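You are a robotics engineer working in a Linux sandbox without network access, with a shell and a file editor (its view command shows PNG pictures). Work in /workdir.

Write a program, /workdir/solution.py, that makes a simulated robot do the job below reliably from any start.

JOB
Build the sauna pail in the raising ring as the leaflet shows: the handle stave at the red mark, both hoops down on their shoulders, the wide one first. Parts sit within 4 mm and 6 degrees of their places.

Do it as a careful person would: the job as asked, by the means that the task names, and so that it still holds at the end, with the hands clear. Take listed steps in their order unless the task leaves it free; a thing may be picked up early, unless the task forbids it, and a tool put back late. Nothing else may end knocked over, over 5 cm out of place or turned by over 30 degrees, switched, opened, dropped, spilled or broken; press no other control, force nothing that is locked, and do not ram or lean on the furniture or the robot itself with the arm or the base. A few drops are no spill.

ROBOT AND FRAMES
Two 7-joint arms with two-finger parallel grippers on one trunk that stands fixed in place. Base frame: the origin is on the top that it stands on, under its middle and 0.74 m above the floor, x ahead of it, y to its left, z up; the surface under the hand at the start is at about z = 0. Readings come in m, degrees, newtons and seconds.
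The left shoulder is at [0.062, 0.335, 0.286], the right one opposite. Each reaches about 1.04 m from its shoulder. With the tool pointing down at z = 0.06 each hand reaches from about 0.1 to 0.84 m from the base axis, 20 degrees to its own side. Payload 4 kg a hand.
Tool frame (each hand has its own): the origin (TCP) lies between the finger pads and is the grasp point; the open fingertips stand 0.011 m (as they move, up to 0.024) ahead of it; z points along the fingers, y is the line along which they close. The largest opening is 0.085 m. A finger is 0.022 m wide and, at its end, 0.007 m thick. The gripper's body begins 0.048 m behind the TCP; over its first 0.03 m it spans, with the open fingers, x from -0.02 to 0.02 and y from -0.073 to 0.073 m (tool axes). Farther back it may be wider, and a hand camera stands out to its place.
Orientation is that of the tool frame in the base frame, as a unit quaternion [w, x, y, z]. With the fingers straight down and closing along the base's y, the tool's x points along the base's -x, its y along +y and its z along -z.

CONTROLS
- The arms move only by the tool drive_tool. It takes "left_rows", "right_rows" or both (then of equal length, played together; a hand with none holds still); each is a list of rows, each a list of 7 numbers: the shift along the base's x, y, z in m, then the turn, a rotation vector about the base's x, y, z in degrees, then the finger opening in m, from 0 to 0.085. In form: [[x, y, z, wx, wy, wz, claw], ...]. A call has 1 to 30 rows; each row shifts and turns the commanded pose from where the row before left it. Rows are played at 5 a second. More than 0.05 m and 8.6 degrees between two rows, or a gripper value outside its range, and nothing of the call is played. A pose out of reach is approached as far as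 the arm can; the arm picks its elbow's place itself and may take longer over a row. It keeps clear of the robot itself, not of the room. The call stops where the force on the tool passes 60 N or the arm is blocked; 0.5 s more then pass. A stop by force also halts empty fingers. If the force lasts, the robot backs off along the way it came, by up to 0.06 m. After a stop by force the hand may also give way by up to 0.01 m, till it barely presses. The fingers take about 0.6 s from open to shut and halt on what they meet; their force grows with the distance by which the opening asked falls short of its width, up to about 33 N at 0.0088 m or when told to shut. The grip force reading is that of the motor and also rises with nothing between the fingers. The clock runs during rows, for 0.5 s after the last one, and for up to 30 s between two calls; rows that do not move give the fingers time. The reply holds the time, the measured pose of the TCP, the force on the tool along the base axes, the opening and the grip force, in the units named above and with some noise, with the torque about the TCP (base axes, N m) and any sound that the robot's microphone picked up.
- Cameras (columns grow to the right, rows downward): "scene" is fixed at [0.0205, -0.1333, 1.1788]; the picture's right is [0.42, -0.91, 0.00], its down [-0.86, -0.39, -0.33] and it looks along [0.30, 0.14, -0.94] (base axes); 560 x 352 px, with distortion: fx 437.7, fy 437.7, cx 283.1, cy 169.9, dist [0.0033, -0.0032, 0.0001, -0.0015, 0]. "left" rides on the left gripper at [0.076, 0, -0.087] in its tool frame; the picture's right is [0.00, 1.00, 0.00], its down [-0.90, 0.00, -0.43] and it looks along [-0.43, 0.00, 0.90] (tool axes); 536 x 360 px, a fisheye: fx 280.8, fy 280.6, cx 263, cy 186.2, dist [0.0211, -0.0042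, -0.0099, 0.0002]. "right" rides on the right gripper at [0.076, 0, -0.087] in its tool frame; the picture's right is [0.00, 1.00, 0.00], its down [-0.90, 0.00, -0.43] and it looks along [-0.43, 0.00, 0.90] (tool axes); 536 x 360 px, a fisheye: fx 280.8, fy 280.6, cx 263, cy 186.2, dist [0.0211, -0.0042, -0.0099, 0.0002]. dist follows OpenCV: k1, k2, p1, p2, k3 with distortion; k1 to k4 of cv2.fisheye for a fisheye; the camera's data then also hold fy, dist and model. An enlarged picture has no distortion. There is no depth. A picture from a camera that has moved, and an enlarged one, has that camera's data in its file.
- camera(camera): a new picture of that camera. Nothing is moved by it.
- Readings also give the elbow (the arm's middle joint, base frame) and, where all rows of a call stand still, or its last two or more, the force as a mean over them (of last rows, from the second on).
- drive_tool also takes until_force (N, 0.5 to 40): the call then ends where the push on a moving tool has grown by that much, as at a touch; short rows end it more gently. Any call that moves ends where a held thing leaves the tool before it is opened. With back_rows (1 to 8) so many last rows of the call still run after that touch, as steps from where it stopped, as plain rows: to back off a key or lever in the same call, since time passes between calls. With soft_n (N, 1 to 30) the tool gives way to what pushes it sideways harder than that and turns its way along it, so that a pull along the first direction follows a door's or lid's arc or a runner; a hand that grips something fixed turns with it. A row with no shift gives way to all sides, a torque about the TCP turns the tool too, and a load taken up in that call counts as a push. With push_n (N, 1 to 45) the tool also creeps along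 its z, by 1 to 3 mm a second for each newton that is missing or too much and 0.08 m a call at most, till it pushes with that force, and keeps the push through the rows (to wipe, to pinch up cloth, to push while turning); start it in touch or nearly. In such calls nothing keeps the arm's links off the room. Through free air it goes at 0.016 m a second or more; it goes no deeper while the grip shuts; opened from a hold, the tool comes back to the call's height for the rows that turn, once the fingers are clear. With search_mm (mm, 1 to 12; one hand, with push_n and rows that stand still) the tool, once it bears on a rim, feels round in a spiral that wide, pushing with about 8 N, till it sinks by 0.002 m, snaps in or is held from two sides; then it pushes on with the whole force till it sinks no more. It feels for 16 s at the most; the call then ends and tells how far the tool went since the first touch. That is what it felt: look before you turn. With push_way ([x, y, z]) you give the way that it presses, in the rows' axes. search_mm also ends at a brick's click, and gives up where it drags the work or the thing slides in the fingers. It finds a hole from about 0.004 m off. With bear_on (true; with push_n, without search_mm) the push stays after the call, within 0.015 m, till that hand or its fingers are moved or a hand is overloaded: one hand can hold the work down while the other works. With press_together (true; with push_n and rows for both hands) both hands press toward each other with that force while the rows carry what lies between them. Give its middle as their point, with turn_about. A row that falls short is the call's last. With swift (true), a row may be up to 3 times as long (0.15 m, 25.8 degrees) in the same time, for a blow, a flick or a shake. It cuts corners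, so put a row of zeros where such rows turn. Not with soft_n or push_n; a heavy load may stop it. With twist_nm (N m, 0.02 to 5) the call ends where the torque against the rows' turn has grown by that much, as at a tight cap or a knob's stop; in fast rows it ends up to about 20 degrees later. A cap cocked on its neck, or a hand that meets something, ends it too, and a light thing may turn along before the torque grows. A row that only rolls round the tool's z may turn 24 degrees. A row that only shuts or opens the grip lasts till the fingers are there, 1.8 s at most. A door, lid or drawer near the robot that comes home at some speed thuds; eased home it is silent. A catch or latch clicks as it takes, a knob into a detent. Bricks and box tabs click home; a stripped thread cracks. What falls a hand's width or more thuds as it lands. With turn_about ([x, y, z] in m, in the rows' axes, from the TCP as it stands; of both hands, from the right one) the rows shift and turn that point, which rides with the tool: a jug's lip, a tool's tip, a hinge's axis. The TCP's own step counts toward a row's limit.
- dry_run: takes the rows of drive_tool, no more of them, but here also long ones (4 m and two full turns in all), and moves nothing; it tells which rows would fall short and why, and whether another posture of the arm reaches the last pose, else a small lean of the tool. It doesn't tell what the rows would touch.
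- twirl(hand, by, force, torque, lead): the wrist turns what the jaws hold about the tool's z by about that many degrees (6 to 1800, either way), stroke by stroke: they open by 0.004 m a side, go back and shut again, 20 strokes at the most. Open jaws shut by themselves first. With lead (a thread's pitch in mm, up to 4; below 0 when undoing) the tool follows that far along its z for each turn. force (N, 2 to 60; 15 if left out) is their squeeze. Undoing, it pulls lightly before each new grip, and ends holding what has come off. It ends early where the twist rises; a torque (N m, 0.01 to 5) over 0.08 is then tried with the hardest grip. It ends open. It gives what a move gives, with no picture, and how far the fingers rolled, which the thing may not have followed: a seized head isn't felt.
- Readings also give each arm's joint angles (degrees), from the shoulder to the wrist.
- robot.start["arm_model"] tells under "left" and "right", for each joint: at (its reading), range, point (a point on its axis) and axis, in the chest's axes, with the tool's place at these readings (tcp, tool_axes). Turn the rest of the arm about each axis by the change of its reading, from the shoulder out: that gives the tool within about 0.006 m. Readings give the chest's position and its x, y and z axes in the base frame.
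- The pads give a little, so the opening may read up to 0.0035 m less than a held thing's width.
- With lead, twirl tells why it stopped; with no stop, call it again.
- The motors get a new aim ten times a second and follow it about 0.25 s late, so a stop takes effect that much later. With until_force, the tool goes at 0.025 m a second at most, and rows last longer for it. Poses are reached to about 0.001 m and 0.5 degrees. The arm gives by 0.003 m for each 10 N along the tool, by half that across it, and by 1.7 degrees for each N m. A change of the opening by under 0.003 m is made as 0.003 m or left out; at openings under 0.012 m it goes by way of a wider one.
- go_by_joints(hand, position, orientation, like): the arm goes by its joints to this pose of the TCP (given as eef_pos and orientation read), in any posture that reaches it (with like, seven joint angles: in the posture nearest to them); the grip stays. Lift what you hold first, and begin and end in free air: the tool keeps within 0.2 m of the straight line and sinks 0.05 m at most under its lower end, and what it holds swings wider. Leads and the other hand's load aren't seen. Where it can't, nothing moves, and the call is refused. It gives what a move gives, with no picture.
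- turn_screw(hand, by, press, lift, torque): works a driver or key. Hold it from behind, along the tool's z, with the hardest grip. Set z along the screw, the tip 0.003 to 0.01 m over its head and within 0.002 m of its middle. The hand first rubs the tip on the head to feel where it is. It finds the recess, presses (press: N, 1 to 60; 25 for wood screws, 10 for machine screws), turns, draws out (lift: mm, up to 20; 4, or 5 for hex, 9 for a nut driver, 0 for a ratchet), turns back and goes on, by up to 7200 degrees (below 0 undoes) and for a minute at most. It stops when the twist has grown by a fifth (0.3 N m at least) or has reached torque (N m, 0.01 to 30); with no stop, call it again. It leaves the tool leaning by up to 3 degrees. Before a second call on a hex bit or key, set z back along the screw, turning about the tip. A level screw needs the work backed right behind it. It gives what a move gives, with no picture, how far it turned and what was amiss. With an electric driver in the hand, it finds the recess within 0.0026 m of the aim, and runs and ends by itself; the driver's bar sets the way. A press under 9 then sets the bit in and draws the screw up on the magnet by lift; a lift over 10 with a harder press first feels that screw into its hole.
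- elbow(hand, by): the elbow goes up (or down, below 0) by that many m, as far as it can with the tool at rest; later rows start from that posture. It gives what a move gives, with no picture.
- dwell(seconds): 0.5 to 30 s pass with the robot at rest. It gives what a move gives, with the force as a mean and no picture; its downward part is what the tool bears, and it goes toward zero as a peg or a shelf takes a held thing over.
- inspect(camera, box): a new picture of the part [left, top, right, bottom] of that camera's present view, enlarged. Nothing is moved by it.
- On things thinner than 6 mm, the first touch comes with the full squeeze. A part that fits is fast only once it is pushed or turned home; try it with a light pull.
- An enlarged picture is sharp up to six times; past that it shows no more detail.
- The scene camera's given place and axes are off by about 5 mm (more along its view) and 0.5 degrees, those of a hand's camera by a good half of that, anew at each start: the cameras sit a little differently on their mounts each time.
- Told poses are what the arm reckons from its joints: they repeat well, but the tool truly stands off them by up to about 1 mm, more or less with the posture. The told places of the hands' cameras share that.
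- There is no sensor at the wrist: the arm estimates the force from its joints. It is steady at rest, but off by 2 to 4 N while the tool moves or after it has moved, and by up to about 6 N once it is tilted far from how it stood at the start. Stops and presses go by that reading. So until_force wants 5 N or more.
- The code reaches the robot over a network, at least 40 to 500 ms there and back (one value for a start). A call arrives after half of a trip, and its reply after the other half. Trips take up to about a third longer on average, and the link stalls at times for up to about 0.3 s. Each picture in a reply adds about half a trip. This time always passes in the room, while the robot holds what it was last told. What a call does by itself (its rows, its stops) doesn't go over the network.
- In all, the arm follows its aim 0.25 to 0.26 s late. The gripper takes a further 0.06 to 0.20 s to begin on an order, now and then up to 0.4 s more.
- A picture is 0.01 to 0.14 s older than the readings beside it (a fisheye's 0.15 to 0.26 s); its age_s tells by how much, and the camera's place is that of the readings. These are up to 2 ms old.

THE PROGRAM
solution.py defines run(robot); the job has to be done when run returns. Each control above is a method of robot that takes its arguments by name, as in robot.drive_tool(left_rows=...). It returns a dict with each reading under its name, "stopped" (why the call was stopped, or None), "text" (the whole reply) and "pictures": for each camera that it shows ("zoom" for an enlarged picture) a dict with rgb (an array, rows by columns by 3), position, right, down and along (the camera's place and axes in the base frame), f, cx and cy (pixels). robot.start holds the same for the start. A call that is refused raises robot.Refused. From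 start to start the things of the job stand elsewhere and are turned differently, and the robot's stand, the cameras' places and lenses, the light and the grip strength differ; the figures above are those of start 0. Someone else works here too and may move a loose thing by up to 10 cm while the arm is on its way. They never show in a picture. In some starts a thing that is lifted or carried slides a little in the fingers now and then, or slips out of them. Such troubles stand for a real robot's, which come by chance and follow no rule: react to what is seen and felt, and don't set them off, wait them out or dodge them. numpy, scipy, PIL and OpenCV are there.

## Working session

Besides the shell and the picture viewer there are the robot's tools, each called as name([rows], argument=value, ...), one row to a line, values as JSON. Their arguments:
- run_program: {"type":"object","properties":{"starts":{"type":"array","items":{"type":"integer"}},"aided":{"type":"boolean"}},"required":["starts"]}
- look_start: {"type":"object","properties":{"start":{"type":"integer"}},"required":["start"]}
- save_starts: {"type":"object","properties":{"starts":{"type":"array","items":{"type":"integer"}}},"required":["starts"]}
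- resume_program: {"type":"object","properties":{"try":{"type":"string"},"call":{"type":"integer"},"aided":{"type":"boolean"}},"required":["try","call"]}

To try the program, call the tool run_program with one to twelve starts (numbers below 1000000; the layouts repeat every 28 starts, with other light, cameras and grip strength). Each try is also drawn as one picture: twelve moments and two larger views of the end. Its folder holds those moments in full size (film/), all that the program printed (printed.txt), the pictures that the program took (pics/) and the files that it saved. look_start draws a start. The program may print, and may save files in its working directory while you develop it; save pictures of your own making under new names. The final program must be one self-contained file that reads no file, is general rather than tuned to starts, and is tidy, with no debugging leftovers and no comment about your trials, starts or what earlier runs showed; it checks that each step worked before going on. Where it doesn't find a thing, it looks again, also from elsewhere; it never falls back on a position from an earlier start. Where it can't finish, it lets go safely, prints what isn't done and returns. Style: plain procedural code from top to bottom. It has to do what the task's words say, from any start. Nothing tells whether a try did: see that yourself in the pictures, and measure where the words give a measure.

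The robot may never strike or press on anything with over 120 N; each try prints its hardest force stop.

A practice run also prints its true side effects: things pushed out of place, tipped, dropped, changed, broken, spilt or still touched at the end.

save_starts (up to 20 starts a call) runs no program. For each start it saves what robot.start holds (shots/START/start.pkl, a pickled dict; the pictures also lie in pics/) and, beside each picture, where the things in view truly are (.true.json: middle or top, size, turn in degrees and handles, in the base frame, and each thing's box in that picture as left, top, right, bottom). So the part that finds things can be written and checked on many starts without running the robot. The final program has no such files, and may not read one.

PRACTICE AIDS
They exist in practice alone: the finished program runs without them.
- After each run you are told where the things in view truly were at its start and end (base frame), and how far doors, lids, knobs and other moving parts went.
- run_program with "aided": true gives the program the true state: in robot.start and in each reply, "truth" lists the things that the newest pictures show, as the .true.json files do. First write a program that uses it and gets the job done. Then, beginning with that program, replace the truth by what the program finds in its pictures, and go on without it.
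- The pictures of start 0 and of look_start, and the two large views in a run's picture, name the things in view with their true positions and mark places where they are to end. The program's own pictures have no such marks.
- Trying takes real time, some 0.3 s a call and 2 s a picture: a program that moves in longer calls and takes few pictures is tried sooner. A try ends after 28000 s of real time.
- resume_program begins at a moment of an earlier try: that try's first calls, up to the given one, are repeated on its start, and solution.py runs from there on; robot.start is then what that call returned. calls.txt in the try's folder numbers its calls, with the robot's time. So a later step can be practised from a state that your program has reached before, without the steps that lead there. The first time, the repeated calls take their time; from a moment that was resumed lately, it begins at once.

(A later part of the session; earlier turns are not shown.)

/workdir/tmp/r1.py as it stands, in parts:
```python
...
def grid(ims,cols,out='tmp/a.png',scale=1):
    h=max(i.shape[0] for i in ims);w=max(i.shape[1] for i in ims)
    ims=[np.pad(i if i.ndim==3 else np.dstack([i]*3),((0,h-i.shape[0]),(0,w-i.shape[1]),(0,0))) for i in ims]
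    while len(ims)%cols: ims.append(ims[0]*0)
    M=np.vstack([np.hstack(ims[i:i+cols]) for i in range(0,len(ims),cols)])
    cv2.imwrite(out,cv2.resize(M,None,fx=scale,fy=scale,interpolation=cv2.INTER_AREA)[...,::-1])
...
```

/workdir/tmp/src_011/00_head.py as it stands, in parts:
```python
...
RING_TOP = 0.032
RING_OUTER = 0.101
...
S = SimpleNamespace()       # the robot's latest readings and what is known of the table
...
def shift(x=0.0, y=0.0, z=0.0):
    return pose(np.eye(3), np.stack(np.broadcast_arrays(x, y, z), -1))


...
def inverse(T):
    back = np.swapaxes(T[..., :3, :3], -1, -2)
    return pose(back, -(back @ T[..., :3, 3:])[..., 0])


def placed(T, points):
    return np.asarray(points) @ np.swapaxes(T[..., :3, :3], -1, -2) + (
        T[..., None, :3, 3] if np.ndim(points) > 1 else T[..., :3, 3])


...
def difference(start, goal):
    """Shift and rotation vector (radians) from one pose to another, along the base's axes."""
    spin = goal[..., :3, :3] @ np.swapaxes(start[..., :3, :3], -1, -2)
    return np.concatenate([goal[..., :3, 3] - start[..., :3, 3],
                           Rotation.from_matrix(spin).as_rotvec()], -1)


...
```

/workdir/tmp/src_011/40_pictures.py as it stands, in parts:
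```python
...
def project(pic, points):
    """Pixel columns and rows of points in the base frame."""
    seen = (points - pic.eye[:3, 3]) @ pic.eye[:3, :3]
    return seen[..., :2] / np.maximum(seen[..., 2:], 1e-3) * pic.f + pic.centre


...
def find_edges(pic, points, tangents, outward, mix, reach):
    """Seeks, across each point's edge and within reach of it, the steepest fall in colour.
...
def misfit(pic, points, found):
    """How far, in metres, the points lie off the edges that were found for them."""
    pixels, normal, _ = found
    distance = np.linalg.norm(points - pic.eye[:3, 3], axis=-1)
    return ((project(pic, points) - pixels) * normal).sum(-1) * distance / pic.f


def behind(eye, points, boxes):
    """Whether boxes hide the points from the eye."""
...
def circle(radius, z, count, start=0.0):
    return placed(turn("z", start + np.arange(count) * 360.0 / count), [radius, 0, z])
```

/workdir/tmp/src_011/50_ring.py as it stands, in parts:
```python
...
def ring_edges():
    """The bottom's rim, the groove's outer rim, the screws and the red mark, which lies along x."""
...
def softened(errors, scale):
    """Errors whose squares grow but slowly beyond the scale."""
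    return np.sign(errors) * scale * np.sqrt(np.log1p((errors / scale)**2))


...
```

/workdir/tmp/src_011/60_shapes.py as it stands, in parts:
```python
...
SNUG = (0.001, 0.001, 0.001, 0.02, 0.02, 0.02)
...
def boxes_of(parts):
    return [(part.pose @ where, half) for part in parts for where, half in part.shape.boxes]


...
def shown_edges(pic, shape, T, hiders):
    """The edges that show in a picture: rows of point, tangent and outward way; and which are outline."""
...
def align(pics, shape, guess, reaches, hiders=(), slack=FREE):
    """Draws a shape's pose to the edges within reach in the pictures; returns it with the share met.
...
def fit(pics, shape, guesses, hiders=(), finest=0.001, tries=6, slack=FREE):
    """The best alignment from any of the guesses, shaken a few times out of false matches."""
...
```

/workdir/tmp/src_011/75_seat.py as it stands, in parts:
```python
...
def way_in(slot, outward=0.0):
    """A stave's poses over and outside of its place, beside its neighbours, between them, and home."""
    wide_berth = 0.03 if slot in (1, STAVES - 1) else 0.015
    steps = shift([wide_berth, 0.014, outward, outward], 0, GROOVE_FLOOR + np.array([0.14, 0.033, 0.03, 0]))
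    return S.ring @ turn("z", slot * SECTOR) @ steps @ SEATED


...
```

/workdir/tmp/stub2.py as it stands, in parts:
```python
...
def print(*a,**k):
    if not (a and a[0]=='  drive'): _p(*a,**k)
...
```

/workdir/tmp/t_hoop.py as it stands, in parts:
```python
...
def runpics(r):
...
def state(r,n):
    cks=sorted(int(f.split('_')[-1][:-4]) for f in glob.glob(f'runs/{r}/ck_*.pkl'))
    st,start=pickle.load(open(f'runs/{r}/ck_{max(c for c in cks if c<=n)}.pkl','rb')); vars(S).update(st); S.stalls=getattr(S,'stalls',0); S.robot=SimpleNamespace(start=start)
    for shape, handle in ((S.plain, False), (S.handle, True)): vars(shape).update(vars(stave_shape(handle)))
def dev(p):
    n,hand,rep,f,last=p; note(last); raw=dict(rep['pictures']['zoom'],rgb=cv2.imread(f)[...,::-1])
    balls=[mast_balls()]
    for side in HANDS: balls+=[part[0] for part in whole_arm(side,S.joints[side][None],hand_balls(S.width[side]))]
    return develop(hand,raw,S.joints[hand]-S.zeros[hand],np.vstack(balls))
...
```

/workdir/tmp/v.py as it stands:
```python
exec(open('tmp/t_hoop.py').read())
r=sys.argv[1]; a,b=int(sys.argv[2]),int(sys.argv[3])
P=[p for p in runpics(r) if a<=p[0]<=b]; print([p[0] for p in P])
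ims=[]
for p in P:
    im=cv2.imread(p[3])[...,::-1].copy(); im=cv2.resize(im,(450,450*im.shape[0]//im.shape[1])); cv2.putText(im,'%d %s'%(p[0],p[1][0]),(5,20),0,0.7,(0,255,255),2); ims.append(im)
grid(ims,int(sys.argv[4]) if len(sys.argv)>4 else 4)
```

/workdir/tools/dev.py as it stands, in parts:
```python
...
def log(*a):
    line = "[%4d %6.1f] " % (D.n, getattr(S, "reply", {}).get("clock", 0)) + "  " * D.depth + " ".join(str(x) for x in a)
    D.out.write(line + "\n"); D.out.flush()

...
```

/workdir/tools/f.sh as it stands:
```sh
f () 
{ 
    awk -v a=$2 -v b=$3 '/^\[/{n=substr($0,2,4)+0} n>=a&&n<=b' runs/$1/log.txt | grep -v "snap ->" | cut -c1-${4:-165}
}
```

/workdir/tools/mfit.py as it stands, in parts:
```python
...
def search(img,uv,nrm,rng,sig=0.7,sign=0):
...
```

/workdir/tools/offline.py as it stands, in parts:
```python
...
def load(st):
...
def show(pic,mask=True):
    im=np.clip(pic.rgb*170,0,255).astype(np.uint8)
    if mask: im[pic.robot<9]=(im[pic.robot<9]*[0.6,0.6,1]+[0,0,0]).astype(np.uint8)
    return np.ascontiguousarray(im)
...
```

View /workdir/tmp/a.png

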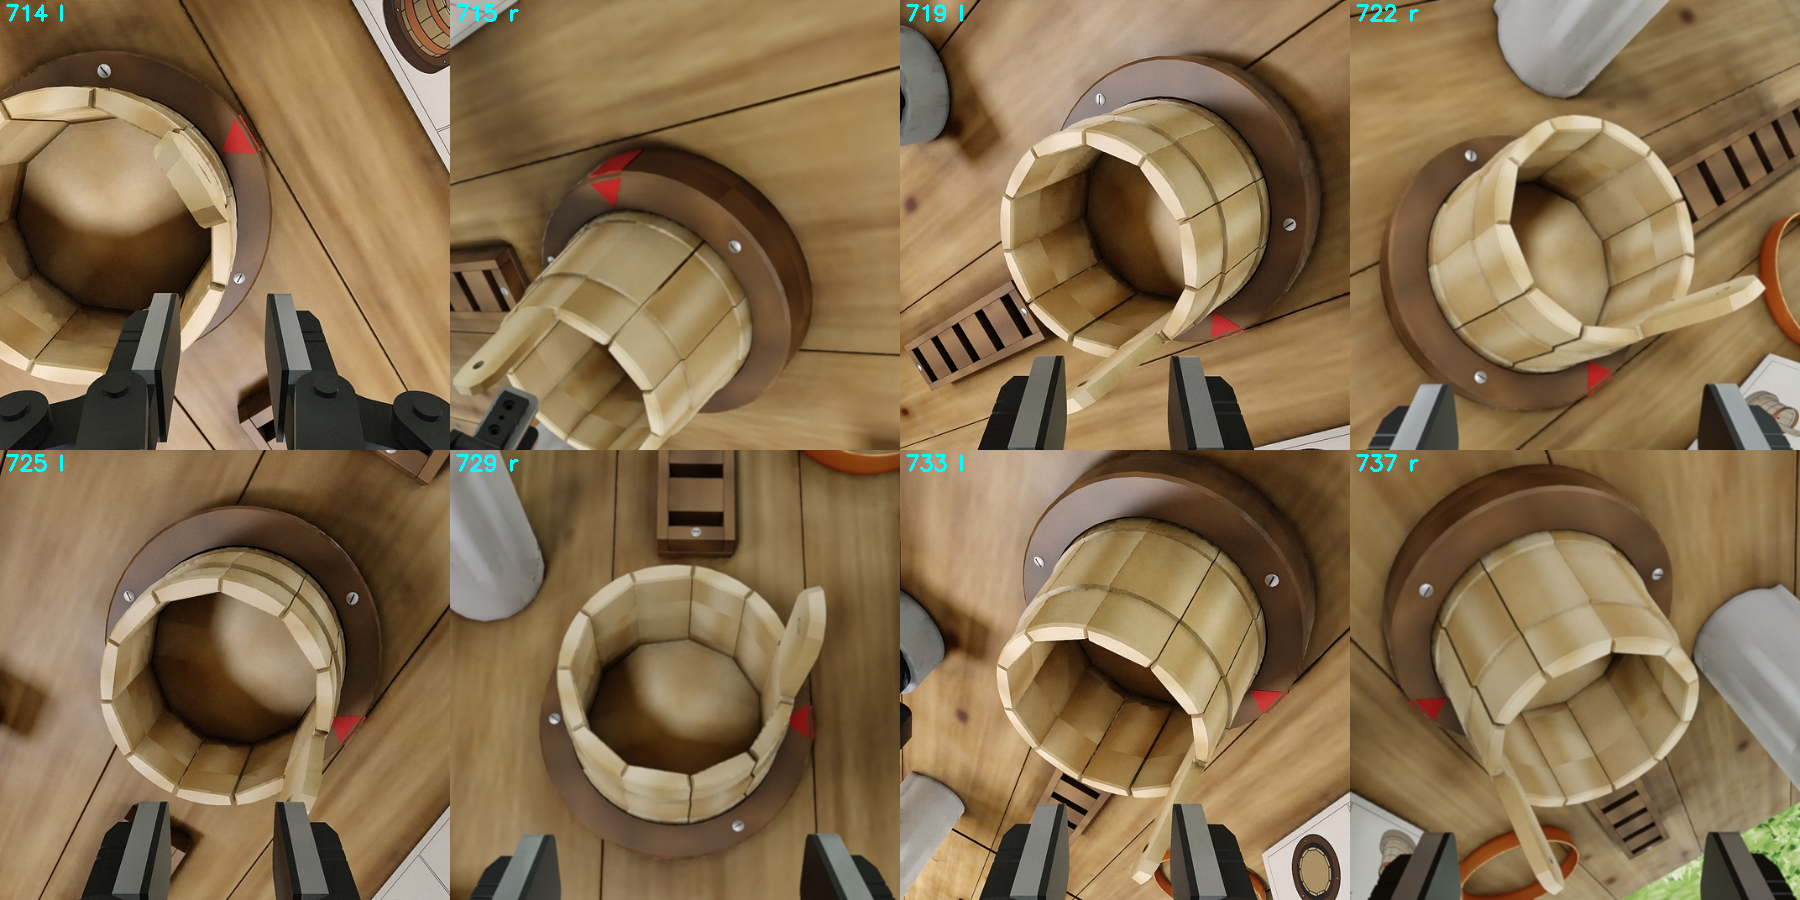

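```bash
cd /workdir && . tools/f.sh; f 011_start60 533 600 190 | grep -v "drive\|stands <\|stands [0-9]" | cut -c1-190 | awk 'NR<45'; OMP_NUM_THREADS=1 python3 tmp/v.py 011_start60 548 598 4
```

```text
[ 533 1451.4]   stands -> True truth pail stave [-0.  1.  1.] tilt 2 (mine 4) (0.0s)
[ 533 1451.4] CHECKPOINT seated 11 hoops 0
[ 533 1451.4] check_pail
[ 541 1476.6]   stands -> True truth handle stave [2. 1. 1.] tilt 0 (mine 4) (0.1s)
[ 541 1476.6]   stands -> True truth pail stave [-0.  1.  1.] tilt 0 (mine 4) (0.0s)
[ 541 1476.6]   stands -> True truth pail stave [ 0. -0.  1.] tilt 0 (mine 4) (0.0s)
[ 541 1476.6]   stands -> True truth pail stave [1. 0. 1.] tilt 0 (mine 4) (0.0s)
[ 541 1476.6]   stands -> True truth pail stave [-0.  1.  1.] tilt 0 (mine 4) (0.0s)
[ 541 1476.6]   stands -> True truth pail stave [-1.  1.  1.] tilt 0 (mine 4) (0.0s)
[ 541 1476.6]   stands -> True truth pail stave [-1.  0.  1.] tilt 0 (mine 4) (0.0s)
[ 541 1476.6]   stands -> True truth pail stave [-1.  0.  1.] tilt 0 (mine 4) (0.0s)
[ 541 1476.6]   stands -> True truth pail stave [-0. -0.  1.] tilt 0 (mine 4) (0.0s)
[ 541 1476.6]   stands -> True truth pail stave [ 0. -1.  1.] tilt 0 (mine 4) (0.0s)
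[ 541 1476.6]   stands -> True truth pail stave [-0.  1.  1.] tilt 2 (mine 4) (0.0s)
[ 541 1476.6] take_hoop <part [0.482 0.441 0.013] z1.00>
[ 547 1500.2]   hoop share 0.6028227841509977
[ 547 1500.2]   take <part [0.481 0.441 0.011] z1.00> <plan left open 0.026 cost -1.1 > [pic,pic]
[ 554 1521.0] slip_over left
[ 557 1526.0]   go_by_joints STOPPED stopped (left hand): the held thing left the tool; the commanded pose is now the measured one
[ 557 1531.5]   !!SETBACK in slip_over the left arm was stopped: stopped (left hand): the held thing left the tool; the commanded pose is now the measured one
[ 557 1531.5] free_hands
[ 559 1533.6] survey
[ 572 1569.8] survey -> 
      <part [0.358 0.215 0.074] z0.46> 0.00 truth wide hoop [-1. -1.  1.] tilt 63 (mine 63)
      <part [ 0.53  -0.24   0.009] z1.00> 0.00 truth narrow hoop [ 0. -0. -2.] tilt 0 (mine 2)
      <part [ 0.335  0.431 -0.   ] z1.00> 0.00 truth wide hoop [  22. -217.   75.] tilt 63 (mine 0)
      <part [ 0.337 -0.15  -0.   ] z1.00> 0.00 truth narrow hoop [193. -90.   7.] tilt 0 (mine 0) (16.9s)
[ 572 1569.8] CHECKPOINT seated 11 hoops 0
[ 572 1569.8] find_on_pail <part [0.358 0.215 0.074] z0.46> 0.0420
[ 578 1616.3]   band score 0.06
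[ 578 1616.3] find_on_pail -> None [('wide hoop', [0.357, 0.214, 0.075], 63), ('narrow hoop', [0.53, -0.24, 0.007], 0)] (0.3s)
[ 578 1616.3] check_pail
[ 585 1646.2]   stands -> False truth handle stave [ 18. -32.   5.] tilt 27 (mine 4) (0.1s)
[ 585 1646.2]   stands -> False truth pail stave [-1.  6.  2.] tilt 4 (mine 4) (0.0s)
[ 585 1646.2]   stands -> True truth pail stave [-3.  3.  1.] tilt 3 (mine 4) (0.0s)
[ 585 1646.2]   stands -> True truth pail stave [-2.  1.  1.] tilt 2 (mine 4) (0.0s)
[ 585 1646.2]   stands -> True truth pail stave [-2.  1.  1.] tilt 2 (mine 4) (0.0s)
[ 585 1646.2]   stands -> True truth pail stave [-3.  2.  1.] tilt 3 (mine 4) (0.0s)
[ 585 1646.2]   stands -> False truth pail stave [-4.  1.  1.] tilt 5 (mine 4) (0.0s)
[ 585 1646.2]   stands -> False truth pail stave [-6.  1.  1.] tilt 6 (mine 4) (0.0s)
[ 585 1646.2]   stands -> False truth pail stave [-7. -2.  2.] tilt 8 (mine 4) (0.0s)
[ 585 1646.2]   stands -> False truth pail stave [-7. -7.  2.] tilt 11 (mine 4) (0.0s)
[ 585 1646.2]   stands -> False truth pail stave [ -2. -11.   4.] tilt 14 (mine 4) (0.0s)
[ 592 1670.4]   stands -> False truth handle stave [ 18. -32.   5.] tilt 27 (mine 4) (0.1s)
[550, 561, 563, 565, 568, 570, 572, 575, 578, 581, 585, 589, 592, 595, 598]
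```

View /workdir/tmp/a.png

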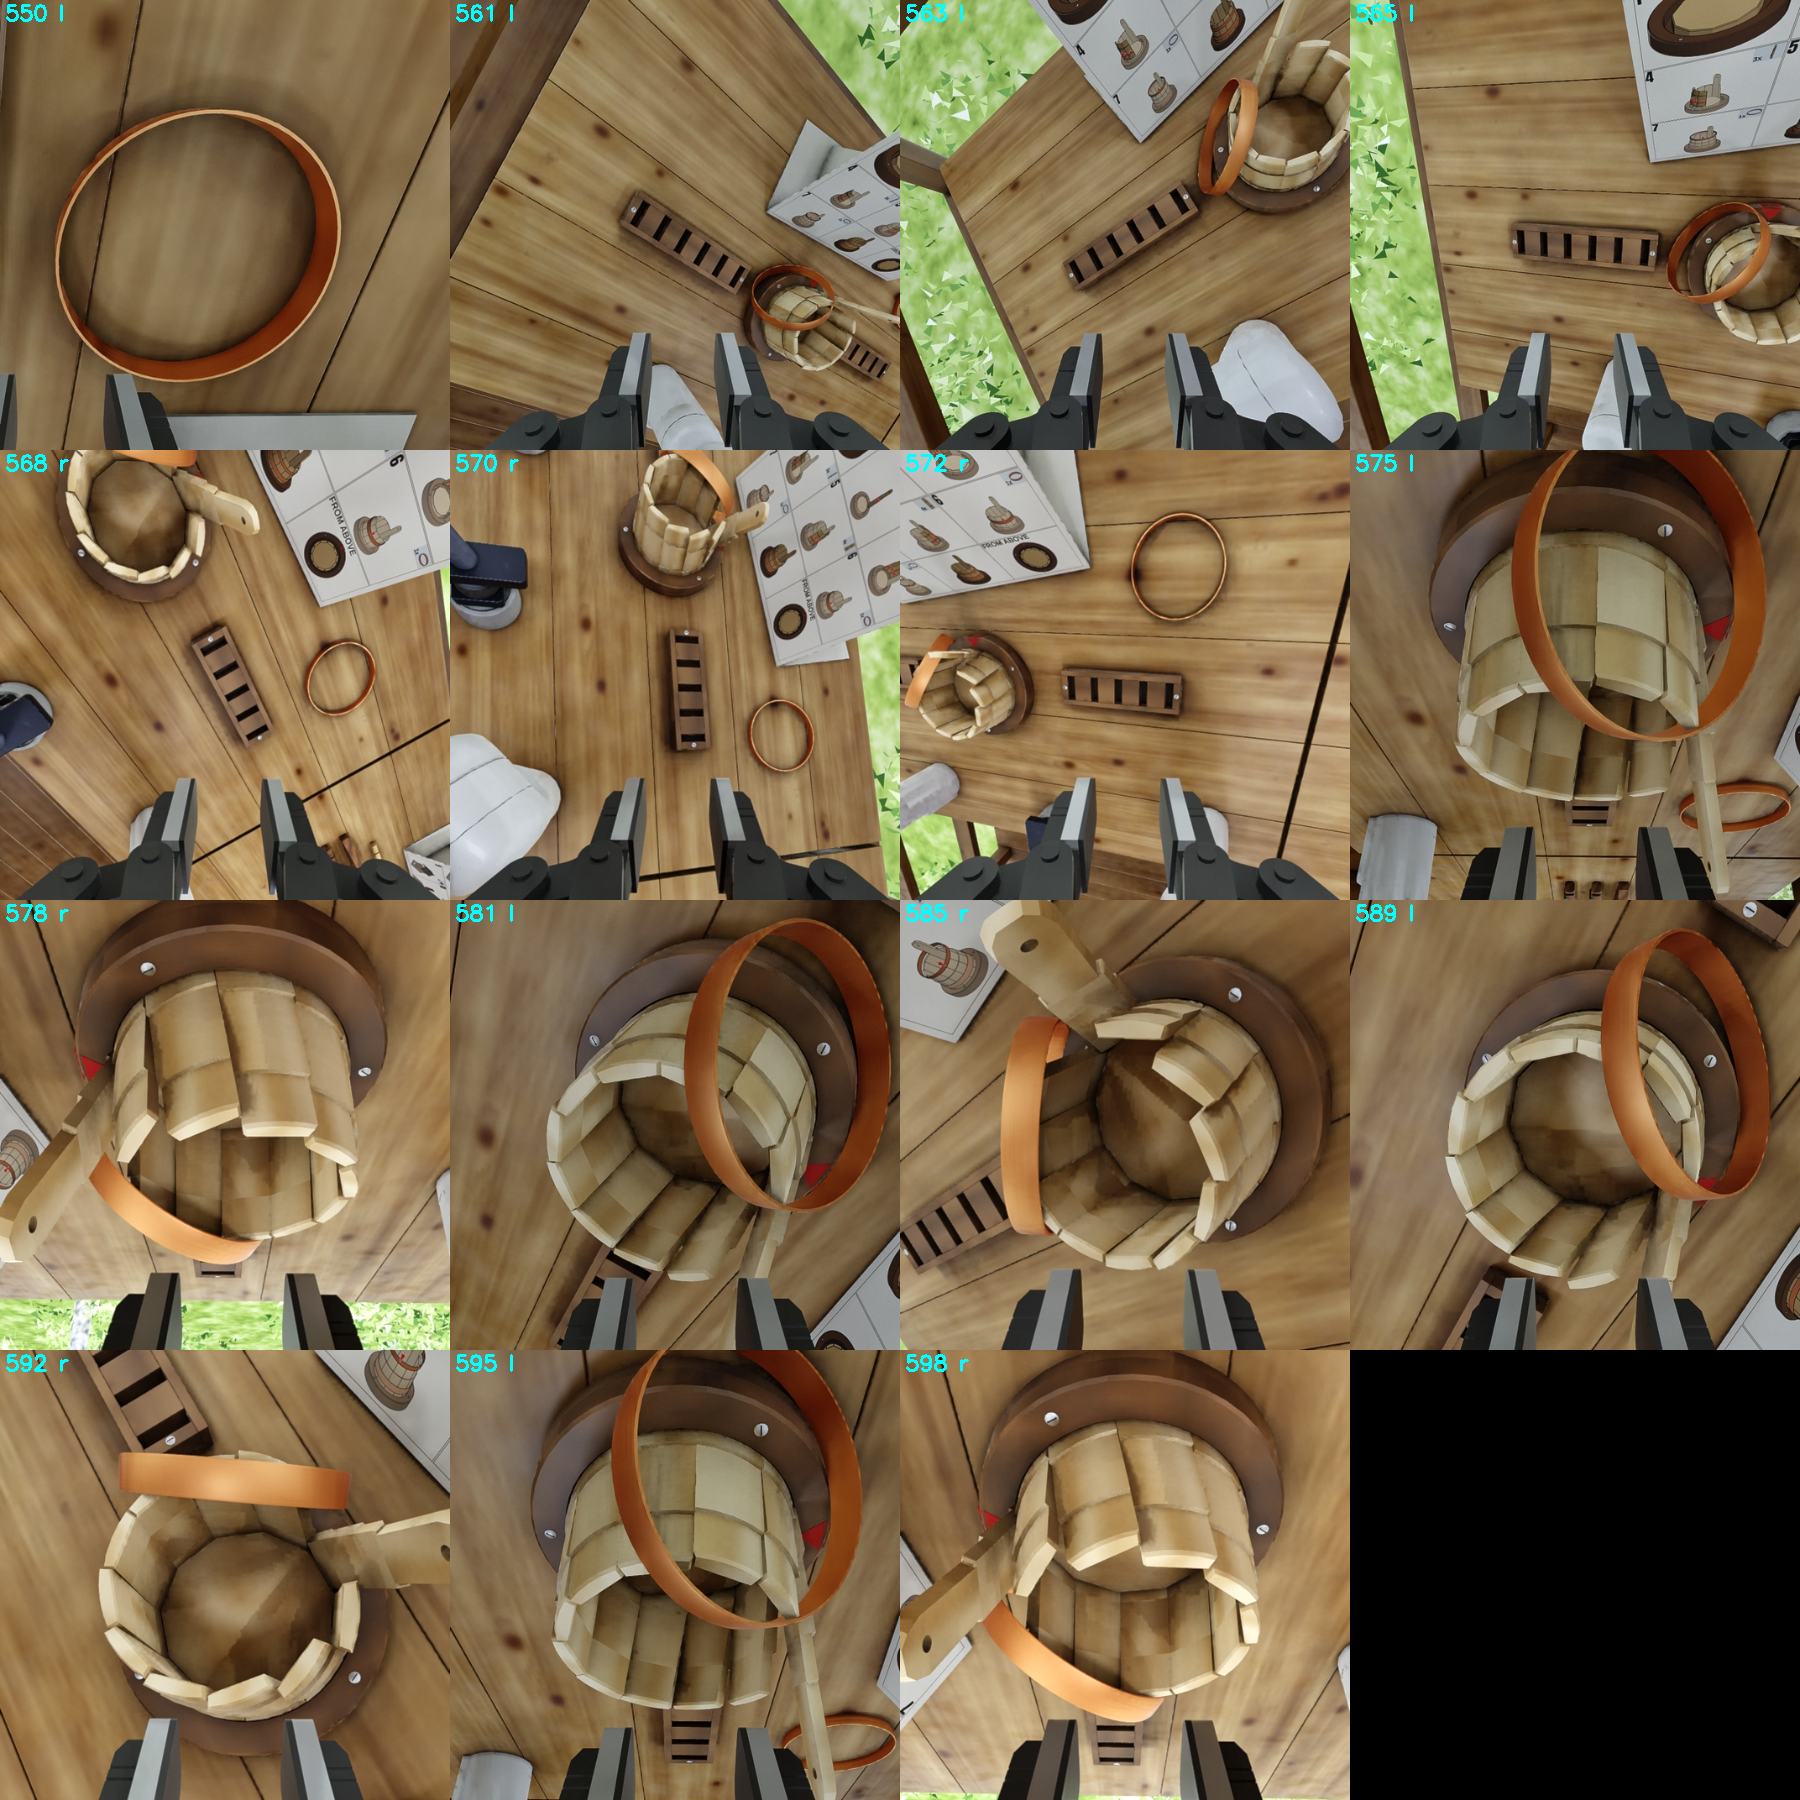

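```bash
cd /workdir && cat > tmp/c.py <<'EOF'
import pickle,sys,numpy as np
from scipy.spatial.transform import Rotation
np.set_printoptions(precision=3,suppress=True,linewidth=200)
C=pickle.load(open(f'runs/{sys.argv[1]}/calls.pkl','rb')); a,b=int(sys.argv[2]),int(sys.argv[3])
for n in range(a,b+1):
    name,kw,rep=C[n]
    if isinstance(rep,str): print(n,name,'REFUSED'); continue
    h=kw.get('hand') or kw.get('camera') or ('left' if 'left_rows' in kw else 'right')
    if h+'_eef_pos' not in rep: print(n,name,h); continue
    w,x,y,z=rep[h+'_orientation']; R=Rotation.from_quat([x,y,z,w]).as_matrix()
    print(n,name[:8],h,rep['clock'],rep[h+'_eef_pos'],'z',R[:,2],'y',R[:,1],'w',rep[h+'_grip_width'],rep[h+'_contact_force'],kw.get('position') and np.array(kw['position']),rep['stopped'] and rep['stopped'][:50],[(t['name'],np.array(t['centre']),t.get('tilt')) for t in rep.get('truth') or [] if len(sys.argv)>4 and sys.argv[4] in t['name']])
EOF
python3 tmp/c.py 011_start60 551 558 wide; ls runs/011_start60/film | head -20; sed -n '555,559p' runs/011_start60/calls.txt | cut -c1-250
```

```text
551 drive_to left 1511.1 [0.4059, 0.4309, 0.0736] z [-0.002  0.001 -1.   ] y [ 0.992  0.128 -0.001] w 0.0256 [1.2, -1.5, -1.2] None None [('wide hoop', array([0.481, 0.44 , 0.011]), 0)]
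552 drive_to left 1513.3 [0.4061, 0.4307, 0.038] z [-0.     0.003 -1.   ] y [0.992 0.128 0.   ] w 0.0256 [2.3, -1.3, -1.1] None None [('wide hoop', array([0.481, 0.44 , 0.011]), 0)]
553 drive_to left 1514.7 [0.4061, 0.4308, 0.0378] z [-0.     0.003 -1.   ] y [0.992 0.127 0.   ] w 0.004 [1.7, -1.9, -1.4] None None [('wide hoop', array([0.482, 0.44 , 0.011]), 0)]
554 drive_to left 1521.0 [0.4057, 0.4309, 0.1801] z [-0.004  0.001 -1.   ] y [ 0.992  0.128 -0.004] w 0.0057 [-0.5, -1.4, -1.3] None None [('wide hoop', array([0.476, 0.44 , 0.13 ]), 17)]
555 go_by_jo left 1524.1 [0.3325, 0.3685, 0.2309] z [-0.004 -0.016 -1.   ] y [ 0.562 -0.827  0.011] w 0.0057 [2.1, 0.7, -3.6] [0.333 0.369 0.231] None [('wide hoop', array([0.372, 0.31 , 0.18 ]), 18)]
556 go_by_jo left 1526.0 [0.3841, 0.3353, 0.2494] z [-0.011 -0.028 -1.   ] y [ 0.786 -0.618  0.008] w 0.0061 [0.5, -0.5, -2.2] [0.384 0.336 0.25 ] None [('wide hoop', array([0.438, 0.291, 0.197]), 19)]
557 go_by_jo left 1531.5 [0.3561, 0.2085, 0.2788] z [ 0.048  0.01  -0.999] y [-0.938 -0.342 -0.049] w 0.0 [1.7, -0.7, 0.1] [0.294 0.122 0.304] stopped (left hand): the held thing left the tool; [('wide hoop', array([0.357, 0.214, 0.075]), 63)]
558 drive_to left 1532.4 [0.356, 0.2086, 0.2788] z [ 0.048  0.01  -0.999] y [-0.937 -0.345 -0.049] w 0.0 [1.9, -0.6, 0.1] None None [('wide hoop', array([0.357, 0.214, 0.075]), 63)]
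00_0s.png
01_54s.png
02_176s.png
03_280s.png
04_437s.png
05_699s.png
06_1073s.png
07_1328s.png
08_1640s.png
09_2031s.png
10_2828s.png
11_3302s.png
555 1606.3 s go_by_joints
556 1616.3 s go_by_joints
557 1616.7 s inspect
558 1627.0 s go_by_joints
559 1630.6 s go_by_joints
```

```bash
cd /workdir && cat > tmp/sag.py <<'EOF'
import pickle,sys,glob,re,numpy as np
for r in sorted(glob.glob('runs/'+sys.argv[1]+'*')):
    C=pickle.load(open(f'{r}/calls.pkl','rb')); L=open(r+'/log.txt').read().split('\n'); off=0
    if C[0][0]=='resume': off=int(C[0][1].split('_')[-1][:-4])
    for l in L:
        m=re.match(r'\[ *(\d+) .*\] +slip_over (\w+)',l)
        if m:
            n=int(m[1])-off; h=m[2]; out=[]
            for k in range(n-1,min(n+12,len(C))):
                name,kw,rep=C[k]
                if isinstance(rep,str) or h+'_grip_width' not in rep: continue
                hs=[t for t in rep.get('truth') or [] if 'hoop' in t['name'] and np.linalg.norm(np.array(t['centre'])-rep[h+'_eef_pos'])<0.11]
                out.append('%s/%.1f'%(hs[0].get('tilt') if hs else '-',rep[h+'_grip_width']*1000))
                if k==n-1: nm=(hs[0]['name'][:4] if hs else '?')+' F%.0f'%rep[h+'_finger_force']
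            print(r[5:],n+off,h[0],nm,' '.join(out))
EOF
python3 tmp/sag.py 01
```

```text
010_start28 469 l wide F30 4/3.6 11/3.6 7/3.6 7/3.6 6/3.6 6/3.6 6/3.6 3/3.6 -/16.0 -/16.0
010_start28 498 r narr F31 1/4.0 37/4.0 15/4.0 7/4.0 7/4.0 6/4.0 6/4.0 6/4.0 4/4.0 0/16.0
010_start32 519 l wide F37 1/2.7 21/2.7 19/2.7 19/2.7 19/2.7 20/2.7 37/2.7 13/2.7 0/2.4 0/20.7
010_start32 564 r wide F38 4/4.1 13/4.1 7/4.1 7/4.1 6/4.1 7/4.1 6/4.1 3/4.1 -/16.0 -/16.0
010_start32 594 r narr F38 1/3.6 4/4.1 7/4.1 7/4.1 6/4.1 6/4.1 7/4.1 4/4.1 0/16.0 -/16.0
010_start33 986 l wide F23 4/3.5 15/4.1 7/4.1 7/4.1 6/4.1 6/4.1 6/4.1 3/4.1 -/15.9 -/15.9
010_start33 1016 r narr F22 2/3.2 19/3.2 33/3.2 6/3.2 7/3.2 6/3.2 7/3.2 7/3.2 3/3.2 0/15.9
010_start34 614 l wide F41 1/4.0 25/4.0 6/4.0 7/4.0 6/4.0 7/4.0 6/4.0 4/4.0 -/16.0 -/16.0
010_start34 643 r narr F40 1/3.6 18/3.6 7/3.6 7/3.6 6/3.6 4/3.6 3/3.6 3/3.6 0/16.0 -/16.0
010_start35 561 l wide F32 3/3.2 9/3.2 7/3.2 7/3.2 6/3.2 6/3.2 6/3.2 3/3.2 -/16.1 -/16.1
010_start35 591 r narr F33 1/3.9 -/0.0 -/0.0 -/0.0 -/26.0 -/26.0 -/26.0 -/26.0 -/26.0
010_start38 584 l wide F31 3/3.9 15/3.9 9/3.9 7/3.9 7/3.9 6/3.9 6/3.9 6/3.9 4/3.9 -/16.1
010_start38 614 r narr F30 2/3.9 -/0.0 -/0.0 -/0.0 -/26.0 -/26.0 -/26.0 -/26.0 -/26.0
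010_start38 644 r narr F30 2/3.9 38/3.9 7/3.9 7/3.9 6/3.9 39/3.9 38/3.2 38/3.2
010_start38 695 r narr F30 1/3.9 45/3.9 8/3.7 8/3.7 6/3.7 6/3.7 6/3.7 3/3.7 0/16.1 -/16.1
010_start40 527 l wide F21 5/4.3 8/4.3 9/4.3 10/4.9 7/4.9 7/4.9 7/4.9 4/4.9 -/15.9 -/15.9
010_start40 557 r narr F21 1/4.1 20/4.1 6/4.1 7/4.1 6/4.1 6/4.1 6/4.1 4/4.1 0/15.9 -/15.9
011_start30 458 l wide F41 0/4.0 1/4.0 5/4.0 8/4.0 8/4.0 6/4.0 6/4.0 6/4.0 6/4.0 7/4.0 4/4.0
011_start30 488 r narr F40 0/3.6 0/3.6 5/3.6 7/3.6 7/3.6 6/3.6 6/3.6 6/3.6 6/3.6 6/3.6 3/3.6
011_start31 533 l wide F18 0/3.6 5/4.0 6/4.0 11/4.0 12/4.0 12/4.0 7/4.0 8/4.4 8/4.4 9/4.4 9/4.4
011_start31 564 r narr F18 0/3.6 3/3.6 7/3.6 9/3.6 9/3.6 6/3.6 6/3.6 6/3.6 6/3.6 6/3.6 4/3.6
011_start33 484 l wide F21 0/2.9 10/3.5 13/3.5 18/3.5 18/3.5 18/3.5 18/3.5 6/5.2 17/5.5 -/22.0 -/22.0
011_start33 533 r wide F22 10/3.5 25/4.3 21/4.3 21/4.3 21/4.3 21/4.3 21/4.3 21/4.3 21/4.3
011_start33 592 l wide F22 0/4.1 3/4.3 4/4.3 9/4.3 10/4.3 6/4.3 6/4.3 6/4.3 6/4.3 6/4.3 3/4.3
011_start33 622 r narr F22 0/4.1 2/4.1 6/4.1 8/4.1 8/4.1 8/4.1 8/4.1 8/4.1 8/4.1 6/4.1 7/4.1
011_start35 593 l wide F33 0/3.7 3/3.7 10/3.2 16/3.2 16/3.2 16/3.2 17/3.2 17/3.2 11/3.2 0/2.8 0/20.7
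011_start35 649 r wide F33 0/3.2 1/3.2 6/2.8 11/2.8 12/2.8 6/2.8 6/2.8 6/2.8 6/2.8 6/2.8 4/2.8
011_start35 680 r narr F32 0/2.8 4/3.2 8/3.2 10/3.2 11/3.2 6/3.2 6/3.2 6/3.2 6/3.2 6/3.2 3/3.2
011_start36 603 l wide F30 0/4.1 2/4.1 6/4.1 9/4.1 9/4.1 6/4.1 6/4.1 6/4.1 6/4.1 6/4.1 3/4.1
011_start36 633 r narr F30 0/4.1 1/4.1 8/3.6 11/3.2 11/3.2 6/3.2 6/3.2 6/3.2 6/3.2 6/3.2 3/3.2
011_start37 485 l wide F26 0/3.1 3/3.7 -/0.0 -/0.0 -/26.0 -/26.0 -/26.0 -/26.0 -/26.0 -/26.0
011_start37 525 l wide F27 0/4.0 3/4.0 3/4.0 4/4.0 6/4.0 10/4.0 10/4.0 6/4.0 6/4.0 6/4.0 6/4.0
011_start37 557 r narr F27 0/4.0 1/4.0 3/4.0 7/4.0 8/4.0 8/4.0 6/4.0 6/4.0 6/4.0 6/4.0 6/4.0
011_start39 442 l wide F29 0/2.9 4/2.9 10/2.9 10/2.9 11/2.9 6/2.9 6/2.9 6/2.9 6/2.9 6/2.9 4/2.9
011_start39 472 r narr F29 0/3.5 1/3.5 7/3.5 7/3.5 8/3.5 6/3.5 6/3.5 6/3.5 6/3.5 4/3.5 7/3.5
011_start56 444 l wide F36 0/2.9 2/2.9 10/2.9 12/2.9 13/2.9 6/2.9 10/2.9 11/2.9 11/2.9 11/2.9 5/2.9
011_start56 474 r narr F36 0/3.3 2/3.3 5/3.3 7/3.3 8/3.3 9/3.3 6/3.3 6/3.3 6/3.3 6/3.3 6/3.3
011_start60 554 l wide F17 0/4.0 17/5.7 18/5.7 19/6.1 -/0.0 -/0.0 -/26.0 -/26.0 -/26.0 -/26.0
011_start66 579 l wide F23 0/4.0 5/4.3 6/4.3 7/4.3 12/4.3 12/4.3 6/4.3 6/4.3 6/4.3 6/4.3 6/4.3
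011_start66 610 r narr F23 0/3.7 2/3.7 6/3.7 9/3.7 9/3.7 7/3.7 7/3.7 7/3.7 7/3.7 7/3.7 3/3.7
```

```bash
cd /workdir && cat > tmp/t_p1.py <<'EOF'
exec(open('tmp/t_hoop.py').read())
r=sys.argv[1]; ns=list(map(int,sys.argv[2:]))
state(r,ns[0]); P={p[0]:p for p in runpics(r)}; ims=[]
for n in ns:
    pic=dev(P[n]); im=cv2.resize(show(pic,False),None,fx=1.2,fy=1.2,interpolation=cv2.INTER_CUBIC)
    pts=[placed(S.ring,ring_edges()[:,0])[-55:],placed(S.ring,circle(RING_OUTER,RING_TOP,90))]
    for s in S.seated:
        hid=boxes_of([o for o in S.seated if o is not s])+[(S.ring, np.array([0.09, 0.09, RING_TOP]))]
        e,o=shown_edges(pic,s.shape,s.pose,hid); pts.append(placed(s.pose,e[:,0]))
    for uv in (project(pic,np.vstack(pts))+0.5)*1.2-0.5: cv2.circle(im,tuple(np.round(uv).astype(int)),1,(0,0,255),-1)
    ims.append(im)
grid(ims,2)
EOF
OMP_NUM_THREADS=1 python3 tmp/t_p1.py 011_start29 719 722 733 737
```

```text
(no output)
```

View /workdir/tmp/a.png

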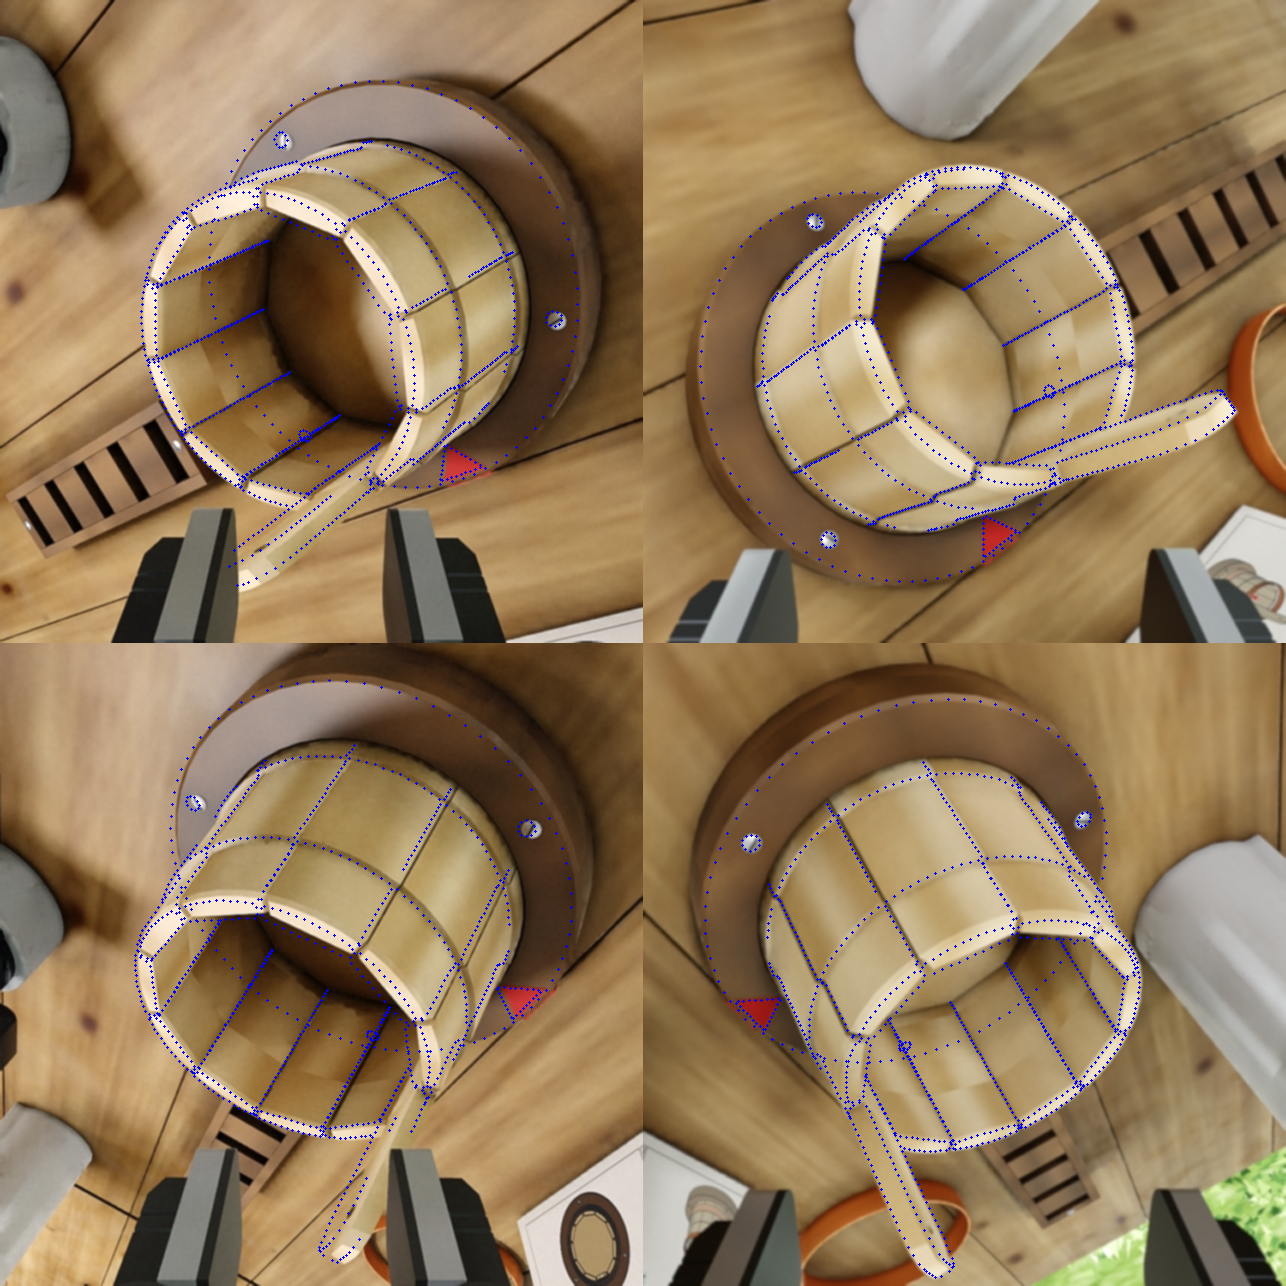

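```bash
cd /workdir && cat > tmp/t_p2.py <<'EOF'
exec(open('tmp/t_hoop.py').read())
import re
def cases(r):
    """(call numbers of the two pictures, slots, truth strings)"""
    L=open(f'runs/{r}/log.txt').read().split('\n'); out=[]; snaps=[]; cur=None
    for l in L:
        if 'snap ->' in l: snaps.append(int(l[1:5])); cur=None
        m=re.search(r'\] +stands (\d+) ',l)
        if m: slot=int(m[1])
        m=re.search(r'stands -> (\w+) truth \w+ \w+ \[(.*)\] tilt (\w+)',l)
        if m:
            if cur is None: cur=(snaps[-2:],[]); out.append(cur)
            cur[1].append((slot,m[1]=='True',np.array(m[2].split(),float),int(m[3]) if m[3]!='None' else -1))
    return out
def register(pic):
    edges, ring = ring_edges()[-60:], S.ring
    edges=ring_edges(); edges = edges[np.linalg.norm(edges[:,0,:2],axis=1)>0.079]
    edges = edges[~behind(pic.eye[:3, 3], placed(ring, edges[:, 0]), boxes_of(S.seated))]
    for reach in (0.004, 0.003, 0.002, 0.0015):
        points, spin = placed(ring, edges[:, 0]), ring[:3, :3].T
        found = find_edges(pic, points, edges[:, 1] @ spin, edges[:, 2] @ spin, edges[:, 3], reach)
        weights = np.clip(found[2] / 0.08, 0, 1)
        def misfits(v):
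            errors = misfit(pic, placed(ring @ shift(*v[:3]) , edges[:, 0]), found)
            return np.r_[softened(errors * weights, reach / 3), v / 3]
        step = least_squares(misfits, np.zeros(3), x_scale=0.001, max_nfev=8).x
        ring = ring @ shift(*step[:3])
    pic.eye=S.ring@inverse(ring)@pic.eye
    return ring[:3,3]-S.ring[:3,3]
if sys.argv[0].endswith('t_p2.py'):
  rows=[]
  for r in sys.argv[2:]:
    P={p[0]:p for p in runpics(r)}; state(r,10000)
    for ns,items in cases(r):
        n=max(it[0] for it in items)+1 if len(items)==1 else 11
        if len(items)==1 and ns[1]-ns[0]>1: n=11
        S.seated=[SimpleNamespace(shape=S.plain if k else S.handle,pose=way_in(k)[3],slot=k) for k in range(n)]
        pics=[dev(P[k]) for k in ns]; raw=[SimpleNamespace(**vars(p)) for p in pics]; reg=[register(p) for p in pics]
        for slot,old,off,tilt in items:
            s=S.seated[slot]; hid=boxes_of([o for o in S.seated if o is not s])+[(S.ring, np.array([0.09, 0.09, RING_TOP]))]
            f=[]
            for ps in (raw,pics):
                T,sh=fit(ps,s.shape,[s.pose],hid,tries=2); T2,sh2=align(ps,s.shape,s.pose,(0.003,0.002,0.0015),hid,(0.002,0.002,0.002,0.05,0.05,0.05))
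                f.append((sh,difference(np.eye(4),inverse(s.pose)@T),sh2,difference(np.eye(4),inverse(s.pose)@T2),[align([p],s.shape,s.pose,(0.002,0.0015),hid,SNUG)[1] for p in ps]))
            rows.append((r,ns,slot,old,off,tilt,reg,f))
  pickle.dump(rows,open(sys.argv[1],'wb'))
EOF
export OMP_NUM_THREADS=1; python3 tmp/t_p2.py tmp/p2a.pkl 011_start{29,30,31,33,35,36} & python3 tmp/t_p2.py tmp/p2b.pkl 011_start{37,39,41,56,60,66}; wait; cat > tmp/t_p3.py <<'EOF'
import pickle,numpy as np
np.set_printoptions(precision=2,suppress=True,linewidth=200)
R=pickle.load(open('tmp/p2a.pkl','rb'))+pickle.load(open('tmp/p2b.pkl','rb'))
good=[r for r in R if r[5]<=2 and np.abs(r[4]).max()<=3]; bad=[r for r in R if r[5]>=5]
print(len(R),len(good),len(bad))
print('reg',np.percentile([np.linalg.norm(x) for r in R for x in r[6]],[50,90,99,100])*1000)
W=np.array([1,1,0.4,0.03,0.03,0.02])*1000
for k in (0,1):
    for nm,G in (('good',good),('bad',bad)):
        q=[0,1,5,50,95,99,100]
        print(k,nm,'free share',np.percentile([r[7][k][0] for r in G],q),'off',np.percentile([np.linalg.norm(r[7][k][1]*W) for r in G],q))
        print(k,nm,'stiff share',np.percentile([r[7][k][2] for r in G],q),'off',np.percentile([np.linalg.norm(r[7][k][3]*W) for r in G],q))
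        print(k,nm,'snug max',np.percentile([max(r[7][k][4]) for r in G],q),'min',np.percentile([min(r[7][k][4]) for r in G],q))
for r in bad[:24]: f=r[7][1]; print(r[1],r[2],r[4],r[5],'%.2f %.1f | %.2f %.1f'%(f[0],np.linalg.norm(f[1]*W),f[2],np.linalg.norm(f[3]*W)),np.array(f[4]))
EOF
python3 tmp/t_p3.py
```

```text
707 633 18
reg [2.09 2.85 3.75 4.55]
0 good free share [0.27 0.29 0.37 0.57 0.68 0.72 0.76] off [0.31 0.48 0.71 1.87 5.52 6.69 8.17]
0 good stiff share [0.28 0.3  0.4  0.63 0.74 0.77 0.81] off [0.34 0.44 0.7  1.35 2.83 3.35 3.68]
0 good snug max [0.2  0.22 0.28 0.63 0.73 0.78 0.8 ] min [0.14 0.17 0.24 0.51 0.64 0.69 0.73]
0 bad free share [0.16 0.16 0.2  0.31 0.55 0.57 0.57] off [ 4.66  4.71  4.92  7.44 15.29 18.73 19.58]
0 bad stiff share [0.16 0.16 0.17 0.26 0.32 0.33 0.33] off [1.13 1.15 1.25 2.4  3.05 3.46 3.57]
0 bad snug max [0.16 0.16 0.17 0.24 0.33 0.39 0.4 ] min [0.13 0.13 0.13 0.19 0.25 0.27 0.27]
1 good free share [0.28 0.31 0.38 0.59 0.71 0.74 0.77] off [0.3  0.55 0.8  1.54 4.66 7.88 9.33]
1 good stiff share [0.22 0.29 0.38 0.66 0.75 0.78 0.8 ] off [0.37 0.54 0.79 1.41 2.46 2.76 3.43]
1 good snug max [0.19 0.23 0.27 0.62 0.74 0.77 0.8 ] min [0.13 0.14 0.19 0.5  0.62 0.67 0.7 ]
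1 bad free share [0.15 0.16 0.17 0.33 0.57 0.58 0.58] off [ 5.3   5.4   5.82  7.58 12.09 14.14 14.65]
1 bad stiff share [0.17 0.17 0.17 0.25 0.34 0.36 0.37] off [1.15 1.17 1.26 2.43 3.24 3.88 4.04]
1 bad snug max [0.17 0.17 0.18 0.24 0.32 0.37 0.39] min [0.11 0.11 0.12 0.17 0.24 0.26 0.27]
[581, 585] 0 [ 18. -32.   5.] 27 0.17 7.5 | 0.23 3.1 [0.31 0.24]
[581, 585] 6 [-4.  1.  1.] 5 0.25 9.2 | 0.27 1.7 [0.18 0.28]
[581, 585] 7 [-6.  1.  1.] 6 0.57 7.6 | 0.22 2.5 [0.2  0.16]
[581, 585] 8 [-7. -2.  2.] 8 0.43 9.6 | 0.17 2.1 [0.17 0.13]
[581, 585] 9 [-7. -7.  2.] 11 0.34 7.9 | 0.33 3.0 [0.25 0.2 ]
[581, 585] 10 [ -2. -11.   4.] 14 0.39 5.3 | 0.30 1.8 [0.27 0.29]
[589, 592] 0 [ 18. -32.   5.] 27 0.29 6.5 | 0.22 4.0 [0.24 0.23]
[589, 592] 6 [-4.  1.  1.] 5 0.24 7.3 | 0.31 2.4 [0.24 0.21]
[589, 592] 7 [-6.  1.  1.] 6 0.58 7.6 | 0.28 2.7 [0.19 0.22]
[589, 592] 8 [-7. -2.  2.] 8 0.43 10.1 | 0.17 2.9 [0.18 0.16]
[589, 592] 9 [-7. -7.  2.] 11 0.28 5.9 | 0.37 2.5 [0.24 0.39]
[589, 592] 10 [ -2. -11.   4.] 14 0.29 9.1 | 0.23 1.3 [0.3  0.11]
[595, 598] 0 [ 18. -32.   5.] 27 0.15 11.6 | 0.24 1.1 [0.24 0.16]
[595, 598] 6 [-4.  1.  1.] 5 0.32 14.7 | 0.26 1.8 [0.18 0.24]
[595, 598] 7 [-6.  1.  1.] 6 0.53 7.5 | 0.25 2.6 [0.2  0.16]
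[595, 598] 8 [-7. -2.  2.] 8 0.23 6.0 | 0.23 2.2 [0.18 0.14]
[595, 598] 9 [-7. -7.  2.] 11 0.36 6.1 | 0.27 2.6 [0.15 0.29]
[595, 598] 10 [ -2. -11.   4.] 14 0.52 11.6 | 0.26 2.3 [0.14 0.19]
```

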